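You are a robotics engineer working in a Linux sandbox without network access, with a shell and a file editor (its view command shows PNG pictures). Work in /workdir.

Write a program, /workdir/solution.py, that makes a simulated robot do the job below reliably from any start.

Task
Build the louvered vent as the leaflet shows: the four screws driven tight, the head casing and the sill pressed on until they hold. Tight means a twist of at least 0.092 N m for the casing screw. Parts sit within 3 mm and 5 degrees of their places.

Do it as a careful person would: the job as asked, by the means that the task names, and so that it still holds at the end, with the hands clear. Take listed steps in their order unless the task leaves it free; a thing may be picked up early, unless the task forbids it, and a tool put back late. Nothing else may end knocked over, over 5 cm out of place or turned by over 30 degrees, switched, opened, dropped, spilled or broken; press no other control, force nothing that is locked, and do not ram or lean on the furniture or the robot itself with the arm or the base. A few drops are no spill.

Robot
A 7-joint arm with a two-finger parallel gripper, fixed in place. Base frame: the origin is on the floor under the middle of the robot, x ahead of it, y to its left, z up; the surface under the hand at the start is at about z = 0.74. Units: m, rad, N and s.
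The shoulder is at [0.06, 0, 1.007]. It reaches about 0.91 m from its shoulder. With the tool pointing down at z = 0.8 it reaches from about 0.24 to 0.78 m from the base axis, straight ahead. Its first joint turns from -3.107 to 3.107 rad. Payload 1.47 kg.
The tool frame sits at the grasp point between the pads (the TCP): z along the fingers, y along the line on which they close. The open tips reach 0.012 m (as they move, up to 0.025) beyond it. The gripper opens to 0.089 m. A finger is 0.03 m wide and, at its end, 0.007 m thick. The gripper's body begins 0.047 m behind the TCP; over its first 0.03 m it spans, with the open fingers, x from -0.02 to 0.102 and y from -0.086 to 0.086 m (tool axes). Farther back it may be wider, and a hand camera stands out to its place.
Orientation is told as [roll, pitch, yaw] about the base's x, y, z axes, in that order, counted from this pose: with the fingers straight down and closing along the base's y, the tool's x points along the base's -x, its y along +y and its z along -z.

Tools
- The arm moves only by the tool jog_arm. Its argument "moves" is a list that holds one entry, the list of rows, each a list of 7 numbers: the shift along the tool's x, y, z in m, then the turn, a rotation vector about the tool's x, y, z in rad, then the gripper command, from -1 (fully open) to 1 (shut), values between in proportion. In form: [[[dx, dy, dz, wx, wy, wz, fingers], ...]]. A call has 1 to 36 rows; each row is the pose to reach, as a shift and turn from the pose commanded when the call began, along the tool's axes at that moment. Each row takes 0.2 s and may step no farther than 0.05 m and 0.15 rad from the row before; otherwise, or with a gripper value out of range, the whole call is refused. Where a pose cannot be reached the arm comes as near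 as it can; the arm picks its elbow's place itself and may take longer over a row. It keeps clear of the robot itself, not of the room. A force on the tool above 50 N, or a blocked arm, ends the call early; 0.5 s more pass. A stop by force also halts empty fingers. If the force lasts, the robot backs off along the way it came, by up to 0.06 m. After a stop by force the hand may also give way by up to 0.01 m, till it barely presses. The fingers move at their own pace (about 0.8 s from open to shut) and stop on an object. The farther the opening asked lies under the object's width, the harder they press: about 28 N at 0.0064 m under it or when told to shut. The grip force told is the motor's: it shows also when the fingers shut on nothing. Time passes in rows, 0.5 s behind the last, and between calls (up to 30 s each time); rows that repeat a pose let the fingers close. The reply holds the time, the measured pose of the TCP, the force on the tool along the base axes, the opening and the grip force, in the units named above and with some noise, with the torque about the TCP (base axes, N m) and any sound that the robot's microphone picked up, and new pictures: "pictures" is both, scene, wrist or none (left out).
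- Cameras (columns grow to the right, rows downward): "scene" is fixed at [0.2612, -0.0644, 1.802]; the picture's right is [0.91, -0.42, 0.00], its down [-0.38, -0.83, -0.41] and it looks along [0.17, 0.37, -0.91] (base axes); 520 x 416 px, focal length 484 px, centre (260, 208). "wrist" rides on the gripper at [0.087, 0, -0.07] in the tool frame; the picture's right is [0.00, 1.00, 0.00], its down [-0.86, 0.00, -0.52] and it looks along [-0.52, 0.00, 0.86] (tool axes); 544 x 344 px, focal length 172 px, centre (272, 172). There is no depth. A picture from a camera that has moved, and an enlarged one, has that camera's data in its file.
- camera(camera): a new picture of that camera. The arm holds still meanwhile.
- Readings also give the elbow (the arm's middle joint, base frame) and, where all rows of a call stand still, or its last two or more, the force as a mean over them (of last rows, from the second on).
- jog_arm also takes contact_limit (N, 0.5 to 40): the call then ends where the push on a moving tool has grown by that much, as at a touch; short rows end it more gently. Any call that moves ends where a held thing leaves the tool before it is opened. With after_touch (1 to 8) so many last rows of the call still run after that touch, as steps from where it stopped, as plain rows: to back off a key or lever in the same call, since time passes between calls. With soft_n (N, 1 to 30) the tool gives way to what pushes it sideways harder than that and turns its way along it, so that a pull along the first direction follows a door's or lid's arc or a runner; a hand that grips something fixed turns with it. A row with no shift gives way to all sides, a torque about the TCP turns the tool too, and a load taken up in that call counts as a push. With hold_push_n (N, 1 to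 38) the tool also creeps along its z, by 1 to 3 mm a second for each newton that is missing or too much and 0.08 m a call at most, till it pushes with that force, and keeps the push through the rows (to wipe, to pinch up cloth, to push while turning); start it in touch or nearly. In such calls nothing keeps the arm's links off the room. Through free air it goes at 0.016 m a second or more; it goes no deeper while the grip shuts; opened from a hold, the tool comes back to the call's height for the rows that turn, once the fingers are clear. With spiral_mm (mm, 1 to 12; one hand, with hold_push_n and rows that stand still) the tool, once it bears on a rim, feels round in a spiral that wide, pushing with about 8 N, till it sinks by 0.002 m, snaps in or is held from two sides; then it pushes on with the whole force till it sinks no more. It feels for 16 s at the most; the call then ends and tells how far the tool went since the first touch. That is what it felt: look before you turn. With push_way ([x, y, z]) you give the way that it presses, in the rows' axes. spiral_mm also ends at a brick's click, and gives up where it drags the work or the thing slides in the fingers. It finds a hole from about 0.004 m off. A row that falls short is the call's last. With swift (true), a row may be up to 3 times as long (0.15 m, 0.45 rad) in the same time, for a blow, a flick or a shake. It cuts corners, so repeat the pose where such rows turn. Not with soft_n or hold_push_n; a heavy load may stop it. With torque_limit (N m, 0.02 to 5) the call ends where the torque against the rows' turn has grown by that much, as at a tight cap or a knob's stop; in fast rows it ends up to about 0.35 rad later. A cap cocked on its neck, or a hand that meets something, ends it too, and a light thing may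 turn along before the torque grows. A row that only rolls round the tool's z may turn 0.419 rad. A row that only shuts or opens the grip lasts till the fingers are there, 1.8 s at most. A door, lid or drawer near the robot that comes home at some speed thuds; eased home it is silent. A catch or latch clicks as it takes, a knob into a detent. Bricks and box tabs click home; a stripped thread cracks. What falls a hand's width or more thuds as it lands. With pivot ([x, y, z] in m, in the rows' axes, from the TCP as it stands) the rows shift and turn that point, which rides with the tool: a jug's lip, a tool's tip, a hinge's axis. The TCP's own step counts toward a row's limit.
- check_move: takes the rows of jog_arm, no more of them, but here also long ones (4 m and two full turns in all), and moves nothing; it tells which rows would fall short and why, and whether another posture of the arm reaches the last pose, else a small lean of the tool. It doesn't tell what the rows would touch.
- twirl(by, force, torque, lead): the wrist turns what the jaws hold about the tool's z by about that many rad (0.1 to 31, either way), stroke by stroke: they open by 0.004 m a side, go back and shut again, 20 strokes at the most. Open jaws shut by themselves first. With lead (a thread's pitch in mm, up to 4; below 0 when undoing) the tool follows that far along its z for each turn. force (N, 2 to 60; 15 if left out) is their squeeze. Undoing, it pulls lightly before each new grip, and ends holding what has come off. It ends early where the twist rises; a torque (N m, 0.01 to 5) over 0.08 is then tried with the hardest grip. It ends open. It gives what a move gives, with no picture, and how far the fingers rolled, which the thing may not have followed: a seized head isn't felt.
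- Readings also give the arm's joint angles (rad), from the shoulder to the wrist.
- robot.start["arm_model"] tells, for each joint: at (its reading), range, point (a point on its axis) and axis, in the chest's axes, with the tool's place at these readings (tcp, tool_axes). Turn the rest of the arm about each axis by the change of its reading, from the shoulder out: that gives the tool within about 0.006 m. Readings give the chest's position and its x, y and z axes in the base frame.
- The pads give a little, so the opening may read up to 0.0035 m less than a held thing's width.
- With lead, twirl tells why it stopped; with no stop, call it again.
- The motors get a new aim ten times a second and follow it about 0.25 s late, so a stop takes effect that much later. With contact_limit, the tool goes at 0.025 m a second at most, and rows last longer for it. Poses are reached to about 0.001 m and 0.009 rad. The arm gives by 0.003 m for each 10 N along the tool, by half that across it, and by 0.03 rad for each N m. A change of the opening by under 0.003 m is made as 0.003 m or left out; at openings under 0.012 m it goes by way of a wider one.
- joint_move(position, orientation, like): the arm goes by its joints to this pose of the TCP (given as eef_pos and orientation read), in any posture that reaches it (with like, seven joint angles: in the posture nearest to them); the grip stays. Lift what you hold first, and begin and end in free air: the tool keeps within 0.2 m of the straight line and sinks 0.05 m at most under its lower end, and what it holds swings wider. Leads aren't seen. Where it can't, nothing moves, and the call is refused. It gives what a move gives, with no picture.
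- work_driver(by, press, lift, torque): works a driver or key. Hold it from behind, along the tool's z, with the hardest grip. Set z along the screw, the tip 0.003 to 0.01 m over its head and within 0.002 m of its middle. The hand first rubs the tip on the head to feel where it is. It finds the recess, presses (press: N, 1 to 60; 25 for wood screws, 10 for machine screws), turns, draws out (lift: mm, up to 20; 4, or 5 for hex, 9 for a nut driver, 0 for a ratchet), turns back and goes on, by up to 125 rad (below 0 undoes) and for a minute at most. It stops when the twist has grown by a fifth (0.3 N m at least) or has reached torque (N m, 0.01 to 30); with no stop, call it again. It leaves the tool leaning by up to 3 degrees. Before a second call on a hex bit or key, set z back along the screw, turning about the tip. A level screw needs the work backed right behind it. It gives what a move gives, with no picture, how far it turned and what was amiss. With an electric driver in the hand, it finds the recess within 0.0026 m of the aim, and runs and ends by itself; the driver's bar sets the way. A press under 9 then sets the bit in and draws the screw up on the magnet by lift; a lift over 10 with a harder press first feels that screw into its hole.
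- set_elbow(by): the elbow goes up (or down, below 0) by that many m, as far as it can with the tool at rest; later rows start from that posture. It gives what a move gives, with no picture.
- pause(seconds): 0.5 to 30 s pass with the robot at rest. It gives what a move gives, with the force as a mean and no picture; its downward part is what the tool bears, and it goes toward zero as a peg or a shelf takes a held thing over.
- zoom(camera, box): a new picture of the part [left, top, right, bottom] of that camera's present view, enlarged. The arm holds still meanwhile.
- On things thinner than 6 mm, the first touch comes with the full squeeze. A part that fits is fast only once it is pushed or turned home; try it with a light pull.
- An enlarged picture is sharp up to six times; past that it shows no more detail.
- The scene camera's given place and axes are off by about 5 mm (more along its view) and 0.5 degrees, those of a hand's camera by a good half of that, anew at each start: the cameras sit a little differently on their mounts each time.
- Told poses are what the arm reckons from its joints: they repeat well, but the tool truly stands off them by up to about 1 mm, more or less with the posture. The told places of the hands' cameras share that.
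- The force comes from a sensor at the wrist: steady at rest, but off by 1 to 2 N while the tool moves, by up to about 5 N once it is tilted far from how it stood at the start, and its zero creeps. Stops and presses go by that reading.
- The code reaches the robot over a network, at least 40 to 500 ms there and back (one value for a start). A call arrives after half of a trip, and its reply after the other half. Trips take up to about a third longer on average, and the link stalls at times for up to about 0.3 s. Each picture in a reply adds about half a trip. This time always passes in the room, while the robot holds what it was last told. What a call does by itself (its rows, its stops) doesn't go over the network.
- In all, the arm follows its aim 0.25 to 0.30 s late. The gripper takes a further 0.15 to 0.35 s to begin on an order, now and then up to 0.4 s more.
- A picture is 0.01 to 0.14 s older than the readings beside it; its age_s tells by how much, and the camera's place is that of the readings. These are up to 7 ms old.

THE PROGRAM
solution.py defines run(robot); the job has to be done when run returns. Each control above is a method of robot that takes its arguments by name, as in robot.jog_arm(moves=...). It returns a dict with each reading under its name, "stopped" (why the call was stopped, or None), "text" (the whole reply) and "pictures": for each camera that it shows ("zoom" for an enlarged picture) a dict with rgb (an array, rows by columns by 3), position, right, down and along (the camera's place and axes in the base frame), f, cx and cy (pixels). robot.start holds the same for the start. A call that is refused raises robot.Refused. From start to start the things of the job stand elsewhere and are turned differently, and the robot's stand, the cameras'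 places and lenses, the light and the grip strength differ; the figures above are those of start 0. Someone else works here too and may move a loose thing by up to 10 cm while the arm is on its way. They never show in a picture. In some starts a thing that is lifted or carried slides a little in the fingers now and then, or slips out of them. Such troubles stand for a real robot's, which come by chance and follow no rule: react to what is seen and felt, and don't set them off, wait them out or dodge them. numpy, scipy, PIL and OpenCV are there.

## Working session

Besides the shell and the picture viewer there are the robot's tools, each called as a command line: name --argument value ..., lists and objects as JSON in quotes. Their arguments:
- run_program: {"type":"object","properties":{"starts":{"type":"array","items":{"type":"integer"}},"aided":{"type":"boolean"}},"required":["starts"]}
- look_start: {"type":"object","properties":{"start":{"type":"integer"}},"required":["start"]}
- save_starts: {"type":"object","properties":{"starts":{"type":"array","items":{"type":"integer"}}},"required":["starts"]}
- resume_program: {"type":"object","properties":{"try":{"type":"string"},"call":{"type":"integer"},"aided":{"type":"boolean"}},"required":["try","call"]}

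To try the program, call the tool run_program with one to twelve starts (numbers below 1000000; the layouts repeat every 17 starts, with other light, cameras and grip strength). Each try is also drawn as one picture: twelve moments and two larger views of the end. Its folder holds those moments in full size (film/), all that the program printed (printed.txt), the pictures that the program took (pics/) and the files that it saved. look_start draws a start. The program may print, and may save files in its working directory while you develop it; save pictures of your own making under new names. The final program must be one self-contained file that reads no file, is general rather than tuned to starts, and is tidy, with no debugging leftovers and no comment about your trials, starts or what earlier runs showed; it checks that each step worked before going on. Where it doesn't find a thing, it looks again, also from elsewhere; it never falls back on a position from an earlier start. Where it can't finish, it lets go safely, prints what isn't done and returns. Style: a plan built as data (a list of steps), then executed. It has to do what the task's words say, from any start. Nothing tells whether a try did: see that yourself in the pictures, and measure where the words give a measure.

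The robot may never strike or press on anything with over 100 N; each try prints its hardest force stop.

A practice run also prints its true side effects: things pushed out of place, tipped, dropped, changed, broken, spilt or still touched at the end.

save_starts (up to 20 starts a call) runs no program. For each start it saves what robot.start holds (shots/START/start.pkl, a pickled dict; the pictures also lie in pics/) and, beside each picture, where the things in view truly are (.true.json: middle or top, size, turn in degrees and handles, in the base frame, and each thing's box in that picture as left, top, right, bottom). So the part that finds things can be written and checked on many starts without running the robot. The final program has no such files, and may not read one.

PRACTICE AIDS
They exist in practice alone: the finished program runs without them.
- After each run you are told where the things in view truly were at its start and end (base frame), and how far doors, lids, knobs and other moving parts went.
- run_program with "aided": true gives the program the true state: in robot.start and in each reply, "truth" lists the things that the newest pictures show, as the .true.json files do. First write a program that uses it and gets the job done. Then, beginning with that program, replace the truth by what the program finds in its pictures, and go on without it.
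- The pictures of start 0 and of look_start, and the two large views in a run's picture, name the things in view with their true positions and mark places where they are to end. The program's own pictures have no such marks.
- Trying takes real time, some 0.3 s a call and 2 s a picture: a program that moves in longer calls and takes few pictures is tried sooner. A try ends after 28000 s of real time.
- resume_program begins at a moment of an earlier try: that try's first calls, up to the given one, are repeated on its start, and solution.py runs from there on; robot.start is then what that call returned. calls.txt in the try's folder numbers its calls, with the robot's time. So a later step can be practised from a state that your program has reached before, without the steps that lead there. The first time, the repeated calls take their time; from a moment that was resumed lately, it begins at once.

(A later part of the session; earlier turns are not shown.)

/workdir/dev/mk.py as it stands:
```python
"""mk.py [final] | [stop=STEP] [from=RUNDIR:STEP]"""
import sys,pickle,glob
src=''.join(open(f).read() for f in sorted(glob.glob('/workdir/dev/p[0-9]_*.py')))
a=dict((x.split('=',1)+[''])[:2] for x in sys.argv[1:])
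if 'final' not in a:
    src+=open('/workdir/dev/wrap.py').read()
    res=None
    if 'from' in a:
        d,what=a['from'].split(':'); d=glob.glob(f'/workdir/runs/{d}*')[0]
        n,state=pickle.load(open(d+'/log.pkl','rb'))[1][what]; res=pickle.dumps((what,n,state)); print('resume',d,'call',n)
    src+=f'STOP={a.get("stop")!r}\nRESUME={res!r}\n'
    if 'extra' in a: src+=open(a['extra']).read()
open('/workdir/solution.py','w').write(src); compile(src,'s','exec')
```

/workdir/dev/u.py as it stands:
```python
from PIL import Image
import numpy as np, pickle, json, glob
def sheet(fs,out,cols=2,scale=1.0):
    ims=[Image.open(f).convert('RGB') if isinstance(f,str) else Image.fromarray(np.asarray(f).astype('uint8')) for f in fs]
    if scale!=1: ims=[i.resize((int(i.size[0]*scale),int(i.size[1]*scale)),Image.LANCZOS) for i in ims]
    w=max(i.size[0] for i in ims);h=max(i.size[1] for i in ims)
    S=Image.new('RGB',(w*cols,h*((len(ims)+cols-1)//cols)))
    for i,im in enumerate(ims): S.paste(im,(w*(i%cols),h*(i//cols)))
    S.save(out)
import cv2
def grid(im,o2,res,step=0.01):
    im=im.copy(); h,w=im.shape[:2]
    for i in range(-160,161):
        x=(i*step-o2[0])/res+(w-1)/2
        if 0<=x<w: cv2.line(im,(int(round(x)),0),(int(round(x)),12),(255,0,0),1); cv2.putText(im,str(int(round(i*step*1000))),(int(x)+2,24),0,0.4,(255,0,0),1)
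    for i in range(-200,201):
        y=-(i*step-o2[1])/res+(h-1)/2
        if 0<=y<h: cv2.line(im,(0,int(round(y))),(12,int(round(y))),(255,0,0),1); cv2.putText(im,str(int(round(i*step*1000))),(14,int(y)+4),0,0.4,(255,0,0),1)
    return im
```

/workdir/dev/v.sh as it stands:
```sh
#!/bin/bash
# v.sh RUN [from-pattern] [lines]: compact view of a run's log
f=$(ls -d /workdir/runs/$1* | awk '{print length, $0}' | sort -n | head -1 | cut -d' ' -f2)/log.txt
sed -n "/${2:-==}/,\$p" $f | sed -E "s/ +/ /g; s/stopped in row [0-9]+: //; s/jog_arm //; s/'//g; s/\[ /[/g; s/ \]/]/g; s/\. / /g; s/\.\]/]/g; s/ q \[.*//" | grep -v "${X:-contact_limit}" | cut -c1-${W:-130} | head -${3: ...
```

View /workdir/pics/a.png

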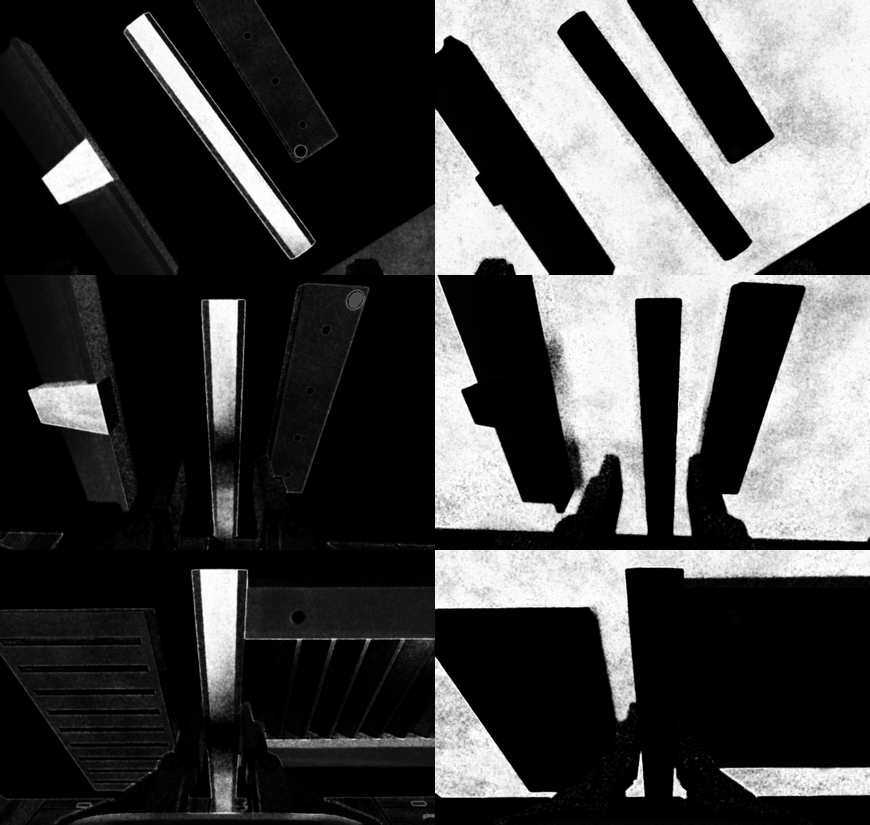

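```bash
cd /workdir/dev; wc -l p*.py mk.py wrap.py lg.py v.sh; cat p1_core.py
```

```text
  299 p1_core.py
  116 p2_parts.py
  269 p3_vision.py
  197 p4_room.py
  543 p5_job.py
   13 mk.py
  129 wrap.py
   40 lg.py
    4 v.sh
 1610 total
import cv2
import numpy as np
from scipy import ndimage
from scipy.optimize import least_squares
from scipy.spatial.transform import Rotation

X, Y, Z = np.eye(3)
MM = 0.001
DEG = np.pi / 180
TOOL_DOWN = np.diag([-1.0, 1.0, -1.0])


class Trouble(Exception):
    """A step could not be done."""


# ---------------------------------------------------------------- geometry

def unit(v):
    v = np.asarray(v, float)
    return v / np.linalg.norm(v)


def turn(vector):
    return cv2.Rodrigues(np.asarray(vector, float))[0]


def turn_of(R):
    return Rotation.from_matrix(R).as_rotvec()


def heading(yaw):
    return np.array([np.cos(yaw), np.sin(yaw), 0.0])


def axes_from(z, x):
    """Axes whose z is given and whose x lies as near to x as it can."""
    z = unit(z)
    x = unit(x - z * (x @ z))
    return np.column_stack([x, np.cross(z, x), z])


class Pose:
    """A place and three axes (the columns of R)."""

    def __init__(self, p=(0, 0, 0), R=np.eye(3)):
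        self.p, self.R = np.array(p, float), np.array(R, float)

    @staticmethod
    def flat(x, y, z, yaw):
        return Pose((x, y, z), turn(Z * yaw))

    def __matmul__(self, other):
        if isinstance(other, Pose):
            return Pose(self.p + self.R @ other.p, self.R @ other.R)
        return self.p + np.asarray(other, float) @ self.R.T

    def __add__(self, shift):
        return Pose(self.p + shift, self.R)

    def __sub__(self, shift):
        return Pose(self.p - shift, self.R)

    def inv(self):
        return Pose(-self.R.T @ self.p, self.R.T)

    def local(self, points):
        return (np.asarray(points, float) - self.p) @ self.R

    def toward(self, other, share):
        spin = turn_of(self.R.T @ other.R)
        return Pose(self.p + share * (other.p - self.p), self.R @ turn(share * spin))

    def gap_to(self, other):
        """The distance and the angle between two poses."""
        return np.linalg.norm(other.p - self.p), np.linalg.norm(turn_of(self.R.T @ other.R))

    x = property(lambda self: self.R[:, 0])
    y = property(lambda self: self.R[:, 1])
    z = property(lambda self: self.R[:, 2])
    yaw = property(lambda self: np.arctan2(self.R[1, 0], self.R[0, 0]))


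# ---------------------------------------------------------------- the arm

class Kinematics:
    """The arm's joints, as robot.start tells them."""

    def __init__(self, start):
        model = start["arm_model"]
        chest = Pose(start["chest position"], np.array(start["chest axes"]).T)
        self.at = np.array(model["at"])
        self.low, self.high = np.array(model["range"]).T
        self.points = chest @ np.array(model["point"])
        self.axes = np.array([chest.R @ unit(a) for a in model["axis"]])
        tool_axes = Rotation.from_matrix(np.array(model["tool_axes"]).T).as_matrix()
        self.tool = chest @ Pose(model["tcp"], tool_axes)
        self.shoulder = self.points[1]

    def outward(self, point):
        """The yaw of the way from the shoulder to a point."""
        return np.arctan2(point[1] - self.shoulder[1], point[0] - self.shoulder[0])

    def forward(self, q):
        """The tool's pose, and a point and the axis of each joint."""
        R, t = np.eye(3), np.zeros(3)
        points, axes = np.empty((7, 3)), np.empty((7, 3))
        for i in range(7):
            points[i], axes[i] = R @ self.points[i] + t, R @ self.axes[i]
            step = turn(self.axes[i] * (q[i] - self.at[i]))
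            t = t + R @ (self.points[i] - step @ self.points[i])
            R = R @ step
        return Pose(t, R) @ self.tool, points, axes

    def solve(self, pose, q, rounds=40):
        """Joint angles near q for a pose, the elbow up; None if there are none."""
        q = np.array(q, float)
        free = [0, 1, 3, 4, 5, 6]
        q[2] = 0.0
        for _ in range(rounds):
            tool, points, axes = self.forward(q)
            miss = np.r_[pose.p - tool.p, 0.3 * cv2.Rodrigues(pose.R @ tool.R.T)[0].ravel()]
            if np.linalg.norm(miss) < 1e-4:
                q[6] = (q[6] + np.pi) % (2 * np.pi) - np.pi
                return q
            J = np.r_[np.cross(axes, tool.p - points).T, 0.3 * axes.T][:, free]
            step = np.linalg.solve(J.T @ J + 2e-5 * np.eye(6), J.T @ miss)
            q[free] += step * min(1.0, 0.5 / np.abs(step).max())
            q[3] = max(q[3], 0.42)
        return None

    def posture(self, pose):
        """The joint angles of the arm's usual posture at a pose, or None."""
        wrist = pose.p - 0.25 * pose.z
        if np.linalg.norm(wrist - self.shoulder) > 0.73:
            return None
        q = np.array([self.outward(wrist), 0.5, 0.0, 1.5, 0.0, 1.1, 0.0])
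        tool = self.forward(q)[0]
        q[6] = np.arctan2(pose.x @ tool.y, pose.x @ tool.x)
        return self.solve(pose, q)

    def ease(self, q):
        """How far a posture is from the arm's limits, in rad; below 0 it is out of reach."""
        if q is None:
            return -1.0
        return min((q - self.low).min(), (self.high - q).min(), q[3] - 0.55, 2.75 - q[3],
                   q[5] - 0.15, 1.9 - abs(q[4]))


class Arm:
    """Moves the tool by poses in the base frame."""

    OPEN = 0.089

    def __init__(self, robot):
        self.robot = robot
        self.model = Kinematics(robot.start)
        self.fingers = -1.0
        self._read(robot.start)
        self.aim, self.readings = self.tool, 1

    def _read(self, reply):
        self.reply = reply
        R = Rotation.from_euler("xyz", reply["orientation"]).as_matrix() @ TOOL_DOWN
        self.tool = Pose(reply["eef_pos"], R)
        self.q = np.array(reply["joint angles"])
        self.force = np.array(reply["force"])
        self.moment = np.array(reply["moment"])
        self.gap = reply["finger_gap"]

    def _jog(self, poses, **options):
        """One call. Rows count from the commanded pose, which is tracked in self.aim."""
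        rows = []
        for pose in poses:
            step = self.aim.inv() @ pose
            rows.append([*map(float, step.p), *map(float, turn_of(step.R)), self.fingers])
        before = self.aim
        self._read(self.robot.jog_arm(moves=[rows], **options))
        distance, angle = self.tool.gap_to(poses[-1])
        yielding = "hold_push_n" in options or "soft_n" in options
        if self.reply["stopped"] and not yielding and "contact_limit" in options:
            way = poses[-1].p - before.p
            share = (self.tool.p - before.p) @ way / max(way @ way, 1e-12)
            self.aim = before.toward(poses[-1], np.clip(share, 0, 1))
            self.readings = min(self.readings, 4)
        elif self.reply["stopped"] or yielding or distance > 0.008 or angle > 0.06:
            self.aim, self.readings = self.tool, 1
        else:
            self.aim = poses[-1]
        return self.reply["stopped"]

    def follow(self, poses, step=0.045, spin=0.14, hold=0, **options):
        """Go through the poses on straight lines. Tells why the arm was stopped, or None."""
        rows, last = [], self.aim
        for pose in poses:
            distance, angle = last.gap_to(pose)
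            count = max(1, int(np.ceil(max(distance / step, angle / spin) - 1e-6)))
            rows += [last.toward(pose, (k + 1) / count) for k in range(count)]
            last = pose
        rows += [last] * hold
        while rows:
            count, spun = 1, 0.0
            while count < min(36, len(rows)) and spun < 2.5:
                spun += rows[count - 1].gap_to(rows[count])[1]
                count += 1
            stopped = self._jog(rows[:count], **options)
            if stopped or self.aim.gap_to(rows[count - 1])[0] > 1e-4:
                return stopped or "fell short"
            rows = rows[count:]
        return None

    def move(self, pose, **options):
        return self.follow([pose], **options)

    def glide(self, poses, **options):
        """A move through free air, whose end also refines the tracked command."""
        stopped = self.follow(poses, **options)
        if stopped:
            raise Trouble(f"the arm was stopped on its way: {stopped}")
        self.readings = min(self.readings + 1, 8)
        self.aim = self.aim.toward(self.tool, 1 / self.readings)

    def wound(self):
        """Whether the arm has worked itself far out of its usual posture."""
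        usual = self.model.posture(self.aim)
        return usual is not None and np.abs(self.q - usual).max() > 1.4

    def unwind(self):
        orientation = Rotation.from_matrix(self.aim.R @ TOOL_DOWN).as_euler("xyz")
        self._read(self.robot.joint_move(position=self.aim.p.tolist(), orientation=orientation.tolist(),
                                         like=self.model.posture(self.aim).tolist()))
        self.aim, self.readings = self.tool, 1

    def set_gap(self, gap):
        self.fingers = float(np.clip(1 - 2 * gap / self.OPEN, -1, 1))
        self._jog([self.aim])
        return self.gap

    def rest(self, seconds=0.5):
        self._read(self.robot.pause(seconds=seconds))
        return self.force

    def heard(self, sound):
        return any(line.startswith("heard") and sound in line for line in self.reply["text"].splitlines())

    def raised(self, pose, height):
        """A pose lifted to a height, and drawn in toward the shoulder as far as the reach demands."""
        inward = unit((self.model.shoulder - pose.p) * (1, 1, 0))
        for draw in np.arange(0, 0.2, 0.02):
            raised = pose + max(0, height - pose.p[2]) * Z + draw * inward
            if raised.gap_to(pose)[0] < 1e-6 or self.model.ease(self.model.posture(raised)) > 0.05:
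                return raised
        return pose + max(0, height - pose.p[2]) * Z

    def route(self, goal, height):
        """The poses of a way that leads from above the tool to above the goal by the joints, or None."""
        first, last = self.raised(self.aim, height), self.raised(goal, height)
        q0, q1 = self.model.posture(first), self.model.posture(last)
        if q0 is None or q1 is None:
            return None
        q0[6] += 2 * np.pi * np.round((self.q[6] - q0[6]) / (2 * np.pi))
        count = max(1, int(np.abs(q1 - q0).max() / 0.1), int(first.gap_to(last)[0] / 0.04))
        between = [self.model.forward(q0 + (q1 - q0) * k / count)[0] for k in range(1, count)]
        return [first, *between, last]


def finger_reach(gap):
    """How far the fingertips reach beyond the TCP."""
    return (25 - 13 * (gap / Arm.OPEN) ** 2.5) * MM


def hand_blocks(gap):
    """The corners of the two fingers and of the palm, in the tool's axes."""
    finger = np.array([(x * MM, gap / 2 + y * MM, finger_reach(gap) - back * MM)
                       for x in (-16, 16) for y, back in ((0, 0), (8, 0), (0, 60), (22, 60))])
    palm = np.array([(x, y, z) for x in (-28, 30) for y in (-75, 75) for z in (-45, -90)]) * MM
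    return finger, finger * (1, -1, 1), palm


def hand_spheres(gap):
    """The hand as spheres in the tool's axes: rows of x, y, z and radius."""
    inner, tip, knuckle = gap / MM / 2, finger_reach(gap) / MM, 48 + 26 * gap / Arm.OPEN
    half = [(x, inner + 3.5, tip - back, 3.5) for x in (-12.5, -6, 0, 6, 12.5) for back in (3.5, 14, 26)]
    half += [(0, inner + 7, tip - back, 7.5) for back in (24, 34)]
    half += [(x, y, z, radius) for x in (-7, 7) for y, z, radius in (
        (inner + 8, tip - 48, 9), ((inner + 8 + knuckle) / 2, -36, 11), (knuckle, -45, 12), (knuckle, -62, 12))]
    half += [(x, y, z, 14) for x in (-14, 16) for y in (12, 38) for z in (-59, -80)]
    half += [(-42, 8, -94, 14), (-42, 8, -121, 14), (0, 13, -110, 40), (0, 13, -145, 40), (0, 0, -190, 50),
             (0, 0, -247, 65), (55, 0, -100, 18), (91, 0, -84, 23), (91, 0, -102, 23)]
    return np.r_[half, np.array(half) * (1, -1, 1, 1)] * MM


def grasp(point, yaw, lean, width, edge=0.0, roll=0.0):
    """The tool's pose that has the fingertips at a point: their middle, or a place along their edge.

    The camera points toward the yaw; a lean above 0 raises it, about the line on which the jaws close.
    """
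    R = turn(heading(yaw) * roll) @ axes_from(-Z, heading(yaw)) @ turn(Y * lean)
    return Pose(np.asarray(point) + 3 * MM * Z - R @ (edge, 0, finger_reach(width) - 3 * MM), R)
```

```bash
cd /workdir/dev; cat p2_parts.py p3_vision.py
```

```text
# ---------------------------------------------------------------- the parts

# Each material's tone as it differs from the table's: log(red / green), log(blue / green) and
# log(green); then how far the hue and the brightness may stray.
MATERIALS = {
    "table": ((0.0, 0.0, -0.2), 0.055, 1.0),
    "pine": ((0.24, -0.13, 0.45), 0.07, 0.35),
    "cream": ((0.17, -0.02, 0.45), 0.06, 0.4),
    "dark": ((0.35, -0.05, -0.3), 0.09, 0.6),
    "slat": ((0.52, -0.2, -0.1), 0.11, 0.7),
    "steel": ((0.14, 0.1, -0.2), 0.07, 2.0),
    "orange": ((0.85, -0.55, -0.2), 0.33, 1.0),
    "blue": ((-0.35, 0.65, -0.5), 0.3, 1.0),
}


def rectangle(x0, x1, y0, y1):
    return np.array([(x0, y0), (x1, y0), (x1, y1), (x0, y1)]) * MM


def circle(radius, x=0, y=0):
    angles = np.linspace(0, 2 * np.pi, 16, endpoint=False)
    return (np.c_[np.cos(angles), np.sin(angles)] * radius + (x, y)) * MM


def upright(outline, *heights):
    """The corners of an outline in x and y, set at some heights (mm)."""
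    return np.array([(x, y, z * MM) for x, y in outline for z in heights])


def lengthwise(section, *places):
    """The corners of a section in y and z, set at some places along x (mm)."""
    return np.array([(x * MM, y, z) for y, z in section for x in places])


def rounded_box(half, radius, bottom, top):
    """The corners of a square bar with rounded edges (mm)."""
    angles = np.linspace(0, np.pi / 2, 4)
    rings = []
    for angle in angles:
        quarter = (np.c_[np.cos(angles), np.sin(angles)] * np.cos(angle) * radius + half - radius) * MM
        inset = radius * (1 - np.sin(angle))
        rings += [upright(quarter * signs, bottom + inset, top - inset)
                  for signs in ((1, 1), (-1, 1), (-1, -1), (1, -1))]
    return np.vstack(rings)


class Part:
    """A part in its own axes: x along it, z up, the origin under its middle.

    pieces: (material, corners) of convex pieces, whose outlines are fitted to pictures.
    holes: (material, rim) of holes in it.
    faces: (material, height, outlines, margin) of top faces, by which it is searched for.
    """

    def __init__(self, name, size, pieces, faces=(), holes=()):
        self.name, self.pieces, self.faces, self.holes = name, pieces, faces, holes
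        self.length, self.width, self.height = np.array(size) * MM
        self.corners = np.vstack([corners for _, corners in pieces])
        low, high = self.corners.min(0), self.corners.max(0)
        low[2] = min(low[2], 0)
        self.end_for_end = Pose.flat(low[0] + high[0], 0, 0, np.pi)
        ticks = [np.linspace(a, b, 2 + int((b - a) / 0.025)) for a, b in zip(low, high)]
        self.bulk = np.stack(np.meshgrid(*ticks), -1).reshape(-1, 3)


FRAME_HEIGHT = 50 * MM
SCREW_HOLES = np.array([(u, v, 50) for v in (74, -74) for u in (-105, 105)]) * MM
PEGS = [(u, side * v) for u, v in ((-156, 30), (-50, 74), (50, 74), (156, 45)) for side in (1, -1)]
GROOVE_MOUTHS = (23.65 + 28 * (np.arange(9) - 4)) * MM
GROOVE_LENGTH = 62.8 * MM
RACK_SLOTS = 28 * (np.arange(9) - 4) * MM
SLAT_FOOT = 5 * MM
KEYSTONE = np.array([(-11, -20.5), (11, -20.5), (16.5, 20.5), (-16.5, 20.5)]) * MM
SCREW_HEAD = Pose((0, 0, 4.5 * MM), turn(Y * 5.5 * DEG))
SCREW_TIP = SCREW_HEAD @ Pose((26.2 * MM, 0, 0))
SCREW_STANDS = 15 * MM
DRIVER_FOOT = 7 * MM
STAND_HEIGHT = 70 * MM
CROSS = [rectangle(-6, 6, -1.2, 1.2), rectangle(-1.2, 1.2, -6, 6)]
HAND_DRIVER_FACES = [("not blue", 197, CROSS, 4)]

FRAME = Part("frame", (330, 164, 50), [("pine", upright(rectangle(-165, 165, -82, 82), 50))], [
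    ("pine", 50, [rectangle(-165, 165, -82, -64), rectangle(-165, 165, 64, 82),
                  rectangle(-165, -147, -82, 82), rectangle(147, 165, -82, 82)], 14)])
SLAT = Part("slat", (131, 7, 58), [
    ("slat", np.r_[lengthwise(rectangle(-3.5, 3.5, 2, 56), -63.5, 63.5),
                   lengthwise(rectangle(-1.5, 1.5, 0, 58), -63.5, 63.5),
                   lengthwise(rectangle(-1.5, 1.5, 2, 56), -65.5, 65.5)])])
RACK = Part("rack", (131, 231, 63),
            [("slat", upright(rectangle(-65.5, 65.5, y - 3.5, y + 3.5), 22, 61.5)) for y in RACK_SLOTS / MM],
            [("slat", 45, [rectangle(-68, 68, y - 6, y + 6) for y in RACK_SLOTS / MM], 16)])
CASING = Part("side casing", (287, 32, 13),
              [("cream", upright(rectangle(-143.5, 143.5, -16, 16), 0, 13))],
              [("cream", 11, [rectangle(-143.5, 143.5, -16, 16)], 8)],
              [("cream", upright(circle(2.7, x), 13)) for x in (-105, 105)])
SILL = Part("sill", (196, 23, 27),
            [("dark", np.r_[upright(rectangle(-98, 98, -11.5, 11.5), 0, 22.5),
                            upright(rectangle(-98, 98, -7, 7), 27)])],
            [("dark", 18, [rectangle(-98, 98, -12, 12)], 12)])
HEAD = Part("head casing", (196, 41, 30),
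            [("cream", np.r_[upright(rectangle(-98, 98, -19.75, 19.75), 0, 16),
                             upright(rectangle(-98, 98, 14.75, 19.75), 26)]),
             ("dark", upright(KEYSTONE, 16, 30))],
            [("cream", 16, [rectangle(-98, -17, -20, 20), rectangle(17, 98, -20, 20)], 8),
             ("dark", 27, [KEYSTONE], 6)])
SCREW = Part("screw", (28.5, 9, 9),
             [("not table", SCREW_HEAD @ np.r_[lengthwise(circle(2.5), -2.9), lengthwise(circle(3.8), -1.3, 2.3)]),
              ("not table", SCREW_HEAD @ np.r_[lengthwise(circle(1.8), 2, 24.5), lengthwise(circle(1), 26.2)])],
             [(material, 3.5, [rectangle(-2.3, 2.3, -4.2, 4.2), rectangle(0, 26, -2, 2)], 4)
              for material in ("thin steel", "not table")])
STANDING_HEAD = Part("screw head", (9, 9, 15), [("not cream", upright(circle(4.4), 10.5, 13.5))])
DRIVER = Part("driver", (42, 42, 220), [("orange", rounded_box(21, 6.5, 112.7, 220))],
              [("not orange", 227, CROSS, 6)])


# ---------------------------------------------------------------- pictures

def camera_of(picture):
    return Pose(picture["position"], np.column_stack([picture["right"], picture["down"], picture["along"]]))


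def tones(rgb):
    red, green, blue = np.log(cv2.GaussianBlur(rgb.astype(np.float32), (0, 0), 0.7) + 4).transpose(2, 0, 1)
    return np.dstack([red - green, blue - green, green])


def table_tone(rgb):
    """The commonest tone among the greenish pixels."""
    pixels = tones(rgb).reshape(-1, 3)
    pixels = pixels[(pixels[:, 0] < -0.02) & (pixels[:, 0] + pixels[:, 1] < -0.15) & (pixels[:, 2] > 3.8)]
    if len(pixels) < 2000:
        raise Trouble("the table is not in view")
    tone = np.median(pixels, 0)
    for _ in range(5):
        tone = np.median(pixels[np.linalg.norm(pixels[:, :2] - tone[:2], axis=1) < 0.06], 0)
    return tone


def nudge(pose, change):
    """A pose shifted along and turned about its own axes."""
    return pose @ Pose(change[:3], turn(change[3:]))


class View:
    """A picture, with the means to find things in it."""

    def __init__(self, picture, correction, table, hand=()):
        self.rgb, self.told = picture["rgb"], camera_of(picture)
        self.camera = self.told @ correction
        self.f, self.centre = picture["f"], np.array([picture["cx"], picture["cy"]]) - 0.5
        self.tones = tones(self.rgb) - np.float32(table)
        self.open = np.zeros(self.rgb.shape[:2], np.float32)
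        self.open[4:-4, 4:-4] = 1
        for corners in hand:
            cv2.fillConvexPoly(self.open, cv2.convexHull(np.int32(self.project(corners))), 0)

    def project(self, points, camera=None):
        local = (camera or self.camera).local(points)
        return self.centre + self.f * local[..., :2] / np.maximum(local[..., 2:], 1e-3)

    def shows(self, points):
        """Which of the points lie in the picture, and not behind the hand."""
        return self.sample(self.open, self.project(np.atleast_2d(points))[None])[0] > 0.9

    def pixel_size(self, points):
        return self.camera.local(points)[..., 2] / self.f

    def ray(self, pixel):
        return unit(self.camera.R @ np.r_[(pixel - self.centre) / self.f, 1])

    def at_height(self, pixel, z):
        ray = self.ray(pixel)
        return self.camera.p + ray * (z - self.camera.p[2]) / ray[2]

    def likeness(self, material):
        """How much each pixel looks like a material, from 0 to 1. A burnt-out colour is only a bound."""
        if material.startswith("not "):
            return 1 - self.likeness(material[4:])
        tone, hue, light = MATERIALS[material]
        off = (self.tones - np.float32(tone)) / np.float32([hue, hue, light])
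        off[..., 0] = np.where(self.rgb[..., 0] > 243, np.maximum(off[..., 0], 0), off[..., 0])
        off[..., 1] = np.where(self.rgb[..., 1] > 243, np.minimum(off[..., 1], 0), off[..., 1])
        return np.exp(-0.5 * (off ** 2).sum(-1))

    @staticmethod
    def sample(image, pixels, border=cv2.BORDER_CONSTANT):
        return cv2.remap(image, pixels.astype(np.float32), None, cv2.INTER_LINEAR, borderMode=border)

    def flatten(self, image, middle, span, step):
        """An image as seen from straight above, on the level of a point, and the points of its cells."""
        ticks = np.arange(-int(span / step), int(span / step) + 1) * step
        points = middle + ticks[None, :, None] * X + ticks[:, None, None] * Y
        blur = 0.4 * step / max(self.pixel_size(middle), 1e-6)
        if 0.5 < blur < 10:
            image = cv2.GaussianBlur(image, (0, 0), blur)
        return self.sample(image, self.project(points)), points

    def _flat_likeness(self, material, middle, span, step):
        """A likeness from above. "not ..." is anything but that material, "thin ..." its narrow stretches."""
        kind, _, name = material.rpartition(" ")
        flat = self.flatten(self.likeness(name), middle, span, step)[0]
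        if kind == "thin":
            disc = cv2.getStructuringElement(cv2.MORPH_ELLIPSE, (2 * int(5 * MM / step) + 1,) * 2)
            return flat - cv2.morphologyEx(cv2.blur(flat, (3, 3)), cv2.MORPH_OPEN, disc)
        return -flat if kind == "not" else flat

    def search(self, faces, middle, span, step, count=1, spacing=0.03):
        """The best (score, pose) for a set of top faces that lie on the level of middle."""
        flats = [self._flat_likeness(material, middle + height * MM * Z, span, step)
                 for material, height, _, _ in faces]
        points = self.flatten(self.tones, middle, span, step)[1]
        radius = max(np.linalg.norm(np.vstack(outlines), axis=1).max() + margin * MM
                     for _, _, outlines, margin in faces)
        half = int(radius / step) + 2
        best, best_yaw = np.full(flats[0].shape, -9.0), np.zeros(flats[0].shape)
        for yaw in np.linspace(0, 2 * np.pi, int(np.clip(3 * radius / step, 36, 120)), endpoint=False):
            score = 0
            for flat, (_, _, outlines, margin) in zip(flats, faces):
                inside = np.zeros((2 * half + 1, 2 * half + 1), np.uint8)
                for outline in outlines:
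                    corners = outline @ turn(Z * yaw)[:2, :2].T / step + half
                    cv2.fillPoly(inside, [np.int32(corners * 16 + 0.5)], 1, shift=4)
                around = (cv2.distanceTransform(1 - inside, cv2.DIST_L2, 3) <= margin * MM / step) & (inside == 0)
                score = score + cv2.filter2D(flat, -1, np.float32(inside / inside.sum() - around / around.sum()),
                                             borderType=cv2.BORDER_CONSTANT) / len(faces)
            best_yaw[score > best] = yaw
            best = np.maximum(best, score)
        found = []
        for _ in range(count):
            cell = np.unravel_index(best.argmax(), best.shape)
            found.append((best[cell], Pose.flat(*points[cell], best_yaw[cell])))
            best[np.linalg.norm(points - points[cell], axis=-1) < spacing] = -9
        return found

    def _outline(self, part, pose):
        """For each piece and hole: its material, points on its outline, and the way out of the material."""
        rims = [(*piece, 1) for piece in part.pieces] + [(*hole, -1) for hole in part.holes]
        pixels = [self.project(pose @ corners) for _, corners, _ in rims]
        hulls = [cv2.convexHull(np.float32(p), returnPoints=False).ravel() for p in pixels]
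        for i, (material, corners, side) in enumerate(rims):
            points, normals = [], []
            for a, b in zip(hulls[i], np.roll(hulls[i], -1)):
                way = pixels[i][b] - pixels[i][a]
                length = np.linalg.norm(way)
                count = int(np.clip(length / 5, 1, 300))
                points.append(corners[a] + np.outer((np.arange(count) + 0.5) / count, corners[b] - corners[a]))
                normals.append(np.tile(side * np.array([way[1], -way[0]]) / max(length, 1e-9), (count, 1)))
            points, normals = np.vstack(points), np.vstack(normals)
            keep = self.shows(pose @ points)
            for j, (other, _) in enumerate(part.pieces):
                if j != i and side > 0 and (other == material or j > i):
                    rim = np.float32(pixels[j][hulls[j]])
                    keep &= [cv2.pointPolygonTest(rim, tuple(p), True) < -1 for p in self.project(pose @ points)]
            if keep.any():
                yield material, points[keep], normals[keep]

    def _edges(self, likeness, pixels, normals, reach):
        """Where the likeness falls most along each normal (px), and by how much."""
        ticks = np.arange(-reach - 4, reach + 5)
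        profile = self.sample(likeness, pixels[:, None] + ticks[:, None] * normals[:, None], cv2.BORDER_REPLICATE)
        fall = ndimage.correlate1d(profile, [0.2, 0.4, 0.4, 0, -0.4, -0.4, -0.2], axis=1)[:, 3:-3]
        ticks, rows = ticks[3:-3], np.arange(len(fall))
        peak = 1 + (fall * (1 - 0.3 * (ticks / reach) ** 2))[:, 1:-1].argmax(1)
        left, middle, right = (fall[rows, peak + k] for k in (-1, 0, 1))
        between = np.clip(0.5 * (right - left) / np.maximum(2 * middle - left - right, 1e-3), -1, 1)
        return ticks[peak] + between, middle

    def fit(self, part, pose, play, reach):
        """Fit a part's outline, found within reach (m). play: how far it may be off in each of six ways.

        The outline may show a little swollen or shrunk. Gives the pose, and the share that was found
        of those stretches of the outline that tell the worst seen way.
        """
        play = np.array(play, float)
        free = np.flatnonzero(play)
        maps = {material: self.likeness(material) for material, _ in part.pieces}
        amounts, start = np.zeros(len(free) + 1), pose

        def posed(amounts):
            change = np.zeros(6)
            change[free] = amounts[:-1] * play[free]
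            return nudge(start, change)

        for within in (reach, 0.7 * reach, 0.4 * reach, 0.2 * reach, 0):
            rows = []
            for material, points, normals in self._outline(part, pose):
                pixels, scale = self.project(pose @ points), self.pixel_size(pose @ points)
                offsets, falls = self._edges(maps[material], pixels, normals,
                                             int(np.clip(max(within, MM) / np.median(scale), 3, 60)))
                rows.append((points, normals, pixels + offsets[:, None] * normals, scale, falls))
            if not rows:
                return start, 0.0
            points, normals, targets, scale, falls = (np.concatenate(column) for column in zip(*rows))
            slack = np.maximum(np.maximum(0.3 * within, 0.3 * MM), 0.7 * scale)
            weight = np.clip(falls / 0.3 - 0.3, 0, 1)

            def misses(amounts):
                apart = ((self.project(posed(amounts) @ points) - targets) * normals).sum(1)
                return (apart + 0.5 * amounts[-1]) * scale / slack

            amounts = least_squares(lambda a: np.r_[misses(a) * weight, a], amounts, loss="cauchy").x
            pose = posed(amounts)
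        found = (np.abs(misses(amounts)) < 2.5) & (falls > 0.2)
        telling = [((misses(amounts + 0.01 * way) - misses(amounts)) / 0.01) ** 2 for way in np.eye(len(amounts))]
        return pose, min(say @ found / (say.sum() + 1) for say in telling)

    def hole(self, place, diameter, reach):
        """The pixel of a dark round hole in a level face, near a place; None if there is none."""
        step, radius = diameter / 24, 12
        flat, points = self.flatten(np.exp(self.tones[..., 2]), place, reach + diameter, step)
        ticks = np.arange(-2 * radius, 2 * radius + 1)
        apart = np.hypot(ticks[None], ticks[:, None])
        inner, outer = apart < 0.75 * radius, (apart > 1.2 * radius) & (apart < 1.6 * radius)
        rim = cv2.erode(cv2.blur(flat, (5, 5)), np.uint8(outer))
        contrast = rim - cv2.filter2D(flat, -1, np.float32(inner / inner.sum()))
        contrast = contrast[2 * radius:-2 * radius, 2 * radius:-2 * radius]
        row, column = np.unravel_index(contrast.argmax(), contrast.shape)
        window = np.s_[row:row + len(ticks), column:column + len(ticks)]
        bright, dark = np.median(flat[window][outer]), np.median(flat[window][inner])
        if contrast.max() < 0.2 * bright or dark > 0.65 * bright:
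            return None
        weight = np.clip(2 * (bright - flat[window]) / (bright - dark) - 0.5, 0, 1) * (apart < 1.4 * radius)
        if not 0.6 < weight.sum() / (np.pi * radius ** 2) < 1.35:
            return None
        return self.project(np.tensordot(weight, points[window], 2) / weight.sum())


class Eye:
    """The camera on the hand."""

    def __init__(self, arm):
        self.arm = arm
        picture = arm.robot.start["pictures"]["wrist"]
        self.mount = arm.tool.inv() @ camera_of(picture)
        self.f, self.centre = picture["f"], np.array([picture["cx"], picture["cy"]])
        self.size = np.array(picture["rgb"].shape[1::-1])
        self.correction, self.table = Pose(), None

    def _view(self, picture):
        hand = [self.arm.tool @ corners for corners in hand_blocks(self.arm.gap)]
        return View(picture, self.correction, self.table, hand)

    def whole(self):
        picture = self.arm.robot.camera(camera="wrist")["pictures"]["wrist"]
        if self.table is None:
            self.table = table_tone(picture["rgb"][:self.size[1] // 2])
        return self._view(picture)

    def look(self, points, margin=0.01):
        """A picture of some points and a margin round them, as large as it can be."""
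        local = (self.arm.tool @ self.mount @ self.correction).local(np.atleast_2d(points))
        depth = np.maximum(local[:, 2:], 0.02)
        pixels, rim = self.centre + self.f * local[:, :2] / depth, self.f * margin / depth
        low, high = np.clip((pixels - rim).min(0), 0, self.size), np.clip((pixels + rim).max(0), 0, self.size)
        half = self.size / 2 * np.clip(((high - low) / self.size).max(), 1 / 6, 0.999)
        middle = np.clip((low + high) / 2, half, self.size - half)
        box = [float(edge) for edge in (*(middle - half), *(middle + half))]
        return self._view(self.arm.robot.zoom(camera="wrist", box=box)["pictures"]["zoom"])

    def aimed(self, target, yaw, slant, distance):
        """The tool's pose for seeing a target, clear of the fingers; the sight slants toward the yaw."""
        sight = np.sin(slant) * heading(yaw) - np.cos(slant) * Z
        axes = axes_from(sight, np.cross(heading(yaw), Z)) @ turn(-8 * DEG * X)
        return Pose(target - distance * sight, axes) @ self.mount.inv()

    def calibrate(self, sightings, frame):
        """Find the camera's true mounting and the frame's pose from (view, hole, pixel) sightings."""
        play = np.array([4 * MM] * 3 + [0.006] * 3)

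        def unpack(values):
            shift = np.r_[values[6:9], 0, 0, values[9]]
            return nudge(Pose(), values[:6]), nudge(frame, shift)

        def misses(values):
            correction, pose = unpack(values)
            return np.concatenate([(view.project(pose @ hole, view.told @ correction) - pixel)
                                   * view.pixel_size(frame @ hole) / (0.3 * MM)
                                   for view, hole, pixel in sightings] + [values[:6] / play])

        answer = least_squares(misses, np.zeros(10), loss="soft_l1", x_scale=0.005)
        self.correction, pose = unpack(answer.x)
        return pose, 0.3 * MM * np.median(np.abs(answer.fun[:-6]))
```

```bash
cd /workdir/dev; cat p4_room.py
```

```text
# ---------------------------------------------------------------- the hand in the room

TABLE = 0.74
LITTER = 31
FLAT = (20 * MM, 20 * MM, 0, 0, 0, 0.3)


class Ground:
    """What lies on the table round a point, from a picture taken above it. A part there is left out."""

    SPAN = 0.16

    def __init__(self, view, middle, part=None, pose=None):
        self.middle = middle + 3 * MM * Z
        table = view.flatten(view.likeness("table"), self.middle, self.SPAN, MM)[0]
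        free = np.uint8(cv2.medianBlur(table, 3) > 0.2)
        self.table = cv2.morphologyEx(free, cv2.MORPH_OPEN, np.ones((5, 5), np.uint8))
        if self.table.any():
            cv2.fillConvexPoly(self.table, cv2.convexHull(cv2.findNonZero(self.table)), 1)
            free |= 1 - cv2.erode(self.table, np.ones((5, 5), np.uint8))
        for _, corners in part.pieces if part else ():
            shadow = np.array([view.at_height(pixel, self.middle[2]) for pixel in view.project(pose @ corners)])
            hull = cv2.convexHull(np.int32(self._cells(shadow) + 0.5))
            cv2.fillConvexPoly(free, hull, 1)
            cv2.polylines(free, [hull], True, 1, thickness=4)
        self.distance = cv2.distanceTransform(free, cv2.DIST_L2, 5) * MM

    def _cells(self, points):
        return (points - self.middle)[:, :2] / MM + int(self.SPAN / MM)

    def bears(self, points):
        return View.sample(self.table, self._cells(points)[None]).all()

    def clearance(self, points, radii):
        beside = View.sample(self.distance, self._cells(points)[None])[0]
        above = np.maximum(0, points[:, 2] - self.middle[2] + (3 - LITTER) * MM)
        return (np.hypot(beside, above) - radii).min()


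class Room:
    """The table and the things on it, as boxes: x, y and z limits (mm) in the axes of a pose."""

    def __init__(self):
        self.things = {}
        self.put("robot", Pose(), (-100, 110, -100, 100, 0, 1080))
        self.put("table", Pose(TABLE * Z), (-2000, 2000, -2000, 2000, -500, LITTER))
        self.put("unseen", Pose(TABLE * Z), (-2000, 2000, -2000, 2000, -500, 270))

    def put(self, name, pose, *boxes):
        low, high = np.reshape(boxes, (-1, 1, 3, 2)).transpose(3, 0, 1, 2) * MM
        self.things[name] = (pose, (low + high) / 2, (high - low) / 2)

    def drop(self, name):
        self.things.pop(name, None)

    def clearance(self, points, radii=0, skip=()):
        """The least room between some spheres and the things, bar those whose names begin as in skip."""
        least = np.inf
        for name, (pose, middles, halves) in self.things.items():
            if not name.startswith(tuple(skip)):
                out = np.abs(pose.local(points) - middles) - halves
                apart = np.linalg.norm(np.maximum(out, 0), axis=-1) + np.minimum(out.max(-1), 0)
                least = min(least, (apart - radii).min())
        return least


def best_of(options, merit):
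    """From (cost, option) pairs, the option with the most merit for its cost; None if none has any."""
    best, most = None, -np.inf
    for cost, option in sorted(options, key=lambda pair: pair[0]):
        if 1 - cost <= most:
            break
        worth = merit(option)
        if worth > 0 and worth - cost > most:
            best, most = option, worth - cost
    return best


class Worker:
    """Moves, looks, takes and lets go. hold is the pose of the held part in the tool's axes."""

    def __init__(self, robot):
        self.arm = Arm(robot)
        self.eye = Eye(self.arm)
        self.room = Room()
        self.table = TABLE
        self.part = self.hold = self.grip_gap = None

    def on_table(self, point):
        return np.r_[point[:2], self.table]

    def _spheres(self, pose, q, gap):
        """The hand, the held part, and the forearm wherever the arm may choose to put its elbow."""
        _, shoulder, _, elbow, _, wrist, _ = self.arm.model.forward(q)[1]
        elbows = [wrist + turn(unit(wrist - shoulder) * swing) @ (elbow - wrist) for swing in (-0.7, 0, 0.7)]
        hand, forearm = hand_spheres(gap), np.vstack([np.linspace(wrist, end, 7)[:5] for end in elbows])
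        load = self.hold @ self.part.bulk if self.part else np.empty((0, 3))
        return (np.r_[pose @ hand[:, :3], forearm, pose @ load],
                np.r_[hand[:, 3], np.full(len(forearm), 0.06), np.zeros(len(load))])

    def clearance(self, pose):
        q = self.arm.model.posture(pose)
        return -1.0 if q is None else self.room.clearance(*self._spheres(pose, q, self.arm.gap))

    def merit(self, pose, gap=None, skip=(), ground=None):
        """1 for a pose that is easy to reach and well clear of things, 0 or less for one that won't do."""
        q = self.arm.model.posture(pose)
        ease = self.arm.model.ease(q)
        if ease <= 0:
            return -1.0
        points, radii = self._spheres(pose, q, gap or self.arm.gap)
        merit = min(1.0, ease / 0.35, self.room.clearance(points, radii, skip) / 0.01)
        return min(merit, ground.clearance(points, radii) / (3 * MM)) if ground else merit

    def choose(self, options, what, merit=None):
        choice = best_of(options, merit or self.merit)
        if choice is None:
            raise Trouble(f"no way to {what}")
        return choice

    def glide(self, *poses, **options):
        try:
            self.arm.glide(poses, **options)
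        finally:
            self.check_hold()

    def travel(self, goal):
        """Go to a pose through free air. A wound arm first goes high up to regain its posture."""
        if self.arm.wound() and not self.part:
            outward = self.arm.model.outward(self.arm.aim.p)
            self._cross(grasp(self.on_table(self.arm.model.shoulder) + 0.42 * heading(outward) + 0.36 * Z, outward, 0, 0))
            if self.arm.wound():
                self.arm.unwind()
        self._cross(goal)

    def _cross(self, goal):
        """Go to a pose, as low as is safe."""
        start = self.arm.aim
        ends = self.clearance(start), self.clearance(goal)
        if ends[1] < 0:
            raise Trouble("there is no room for the hand")
        need = np.clip(min(ends) - 2 * MM, 3 * MM, 15 * MM)
        for rise in (0, 0.1, 0.14, 0.18, 0.24, 0.3, 0.36, 0.44):
            way = self.arm.route(goal, self.table + rise)
            if way is None or any(self.clearance(pose) < need for pose in way):
                continue
            legs = (start.toward(way[0], 0.5), goal.toward(way[-1], 0.5))
            if all(self.clearance(leg) > min(need, end - MM) for leg, end in zip(legs, ends)):
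                return self.glide(*way, goal)
        raise Trouble("no free way for the arm")

    def look_down(self, target, distance, yaw=None, slant=0.0):
        """Bring the camera over a target, as near as can be to the way asked."""
        yaw = self.arm.model.outward(target) if yaw is None else yaw
        options = [(abs(swing) / 3 + abs(tip) + 2 * more, self.eye.aimed(target, yaw + swing, slant + tip, distance + more))
                   for swing in (0, 0.4, -0.4, 0.8, -0.8, 1.4, -1.4) for tip in (0, 0.15, -0.15, 0.3, 0.5)
                   for more in (0, 0.06, 0.12)]
        self.travel(self.choose(options, "look there"))

    def feel(self, goal, limit=4, step=0.045):
        """Move till the hand meets something. Tells how far short of the goal it ended."""
        way = unit(goal.p - self.arm.aim.p)
        self.arm.move(goal, step=step, contact_limit=limit)
        self.check_hold()
        return (goal.p - self.arm.tool.p) @ way

    def shut_on(self, part, hold, least, most):
        """Shut the fingers, and tell whether they hold something as wide as the part."""
        before = self.arm.gap
        if least < self.arm.set_gap(0) < most:
            self.part, self.hold, self.grip_gap = part, hold, self.arm.gap
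            return True
        self.arm.set_gap(before)
        return False

    def check_hold(self):
        if self.part and self.arm.gap < min(0.4 * self.grip_gap, self.grip_gap - 2 * MM):
            lost, self.part = self.part, None
            raise Trouble(f"the {lost.name} slipped out of the fingers")

    def refit(self, reach=6 * MM):
        """See how the held part sits in the fingers now. Tells whether it was made out."""
        pose = self.arm.tool @ self.hold
        view = self.eye.look(pose @ self.part.corners, reach)
        pose, share = view.fit(self.part, pose, (4 * MM, 0.3 * MM, 2 * MM, 0, 0.05, 0), reach)
        if share > 1.5:
            self.hold = self.arm.tool.inv() @ pose
        return share > 0.5

    def let_go(self, gap):
        self.part = None
        self.arm.set_gap(gap)

    def rise(self, height):
        self.glide(self.arm.aim + height * Z)
```

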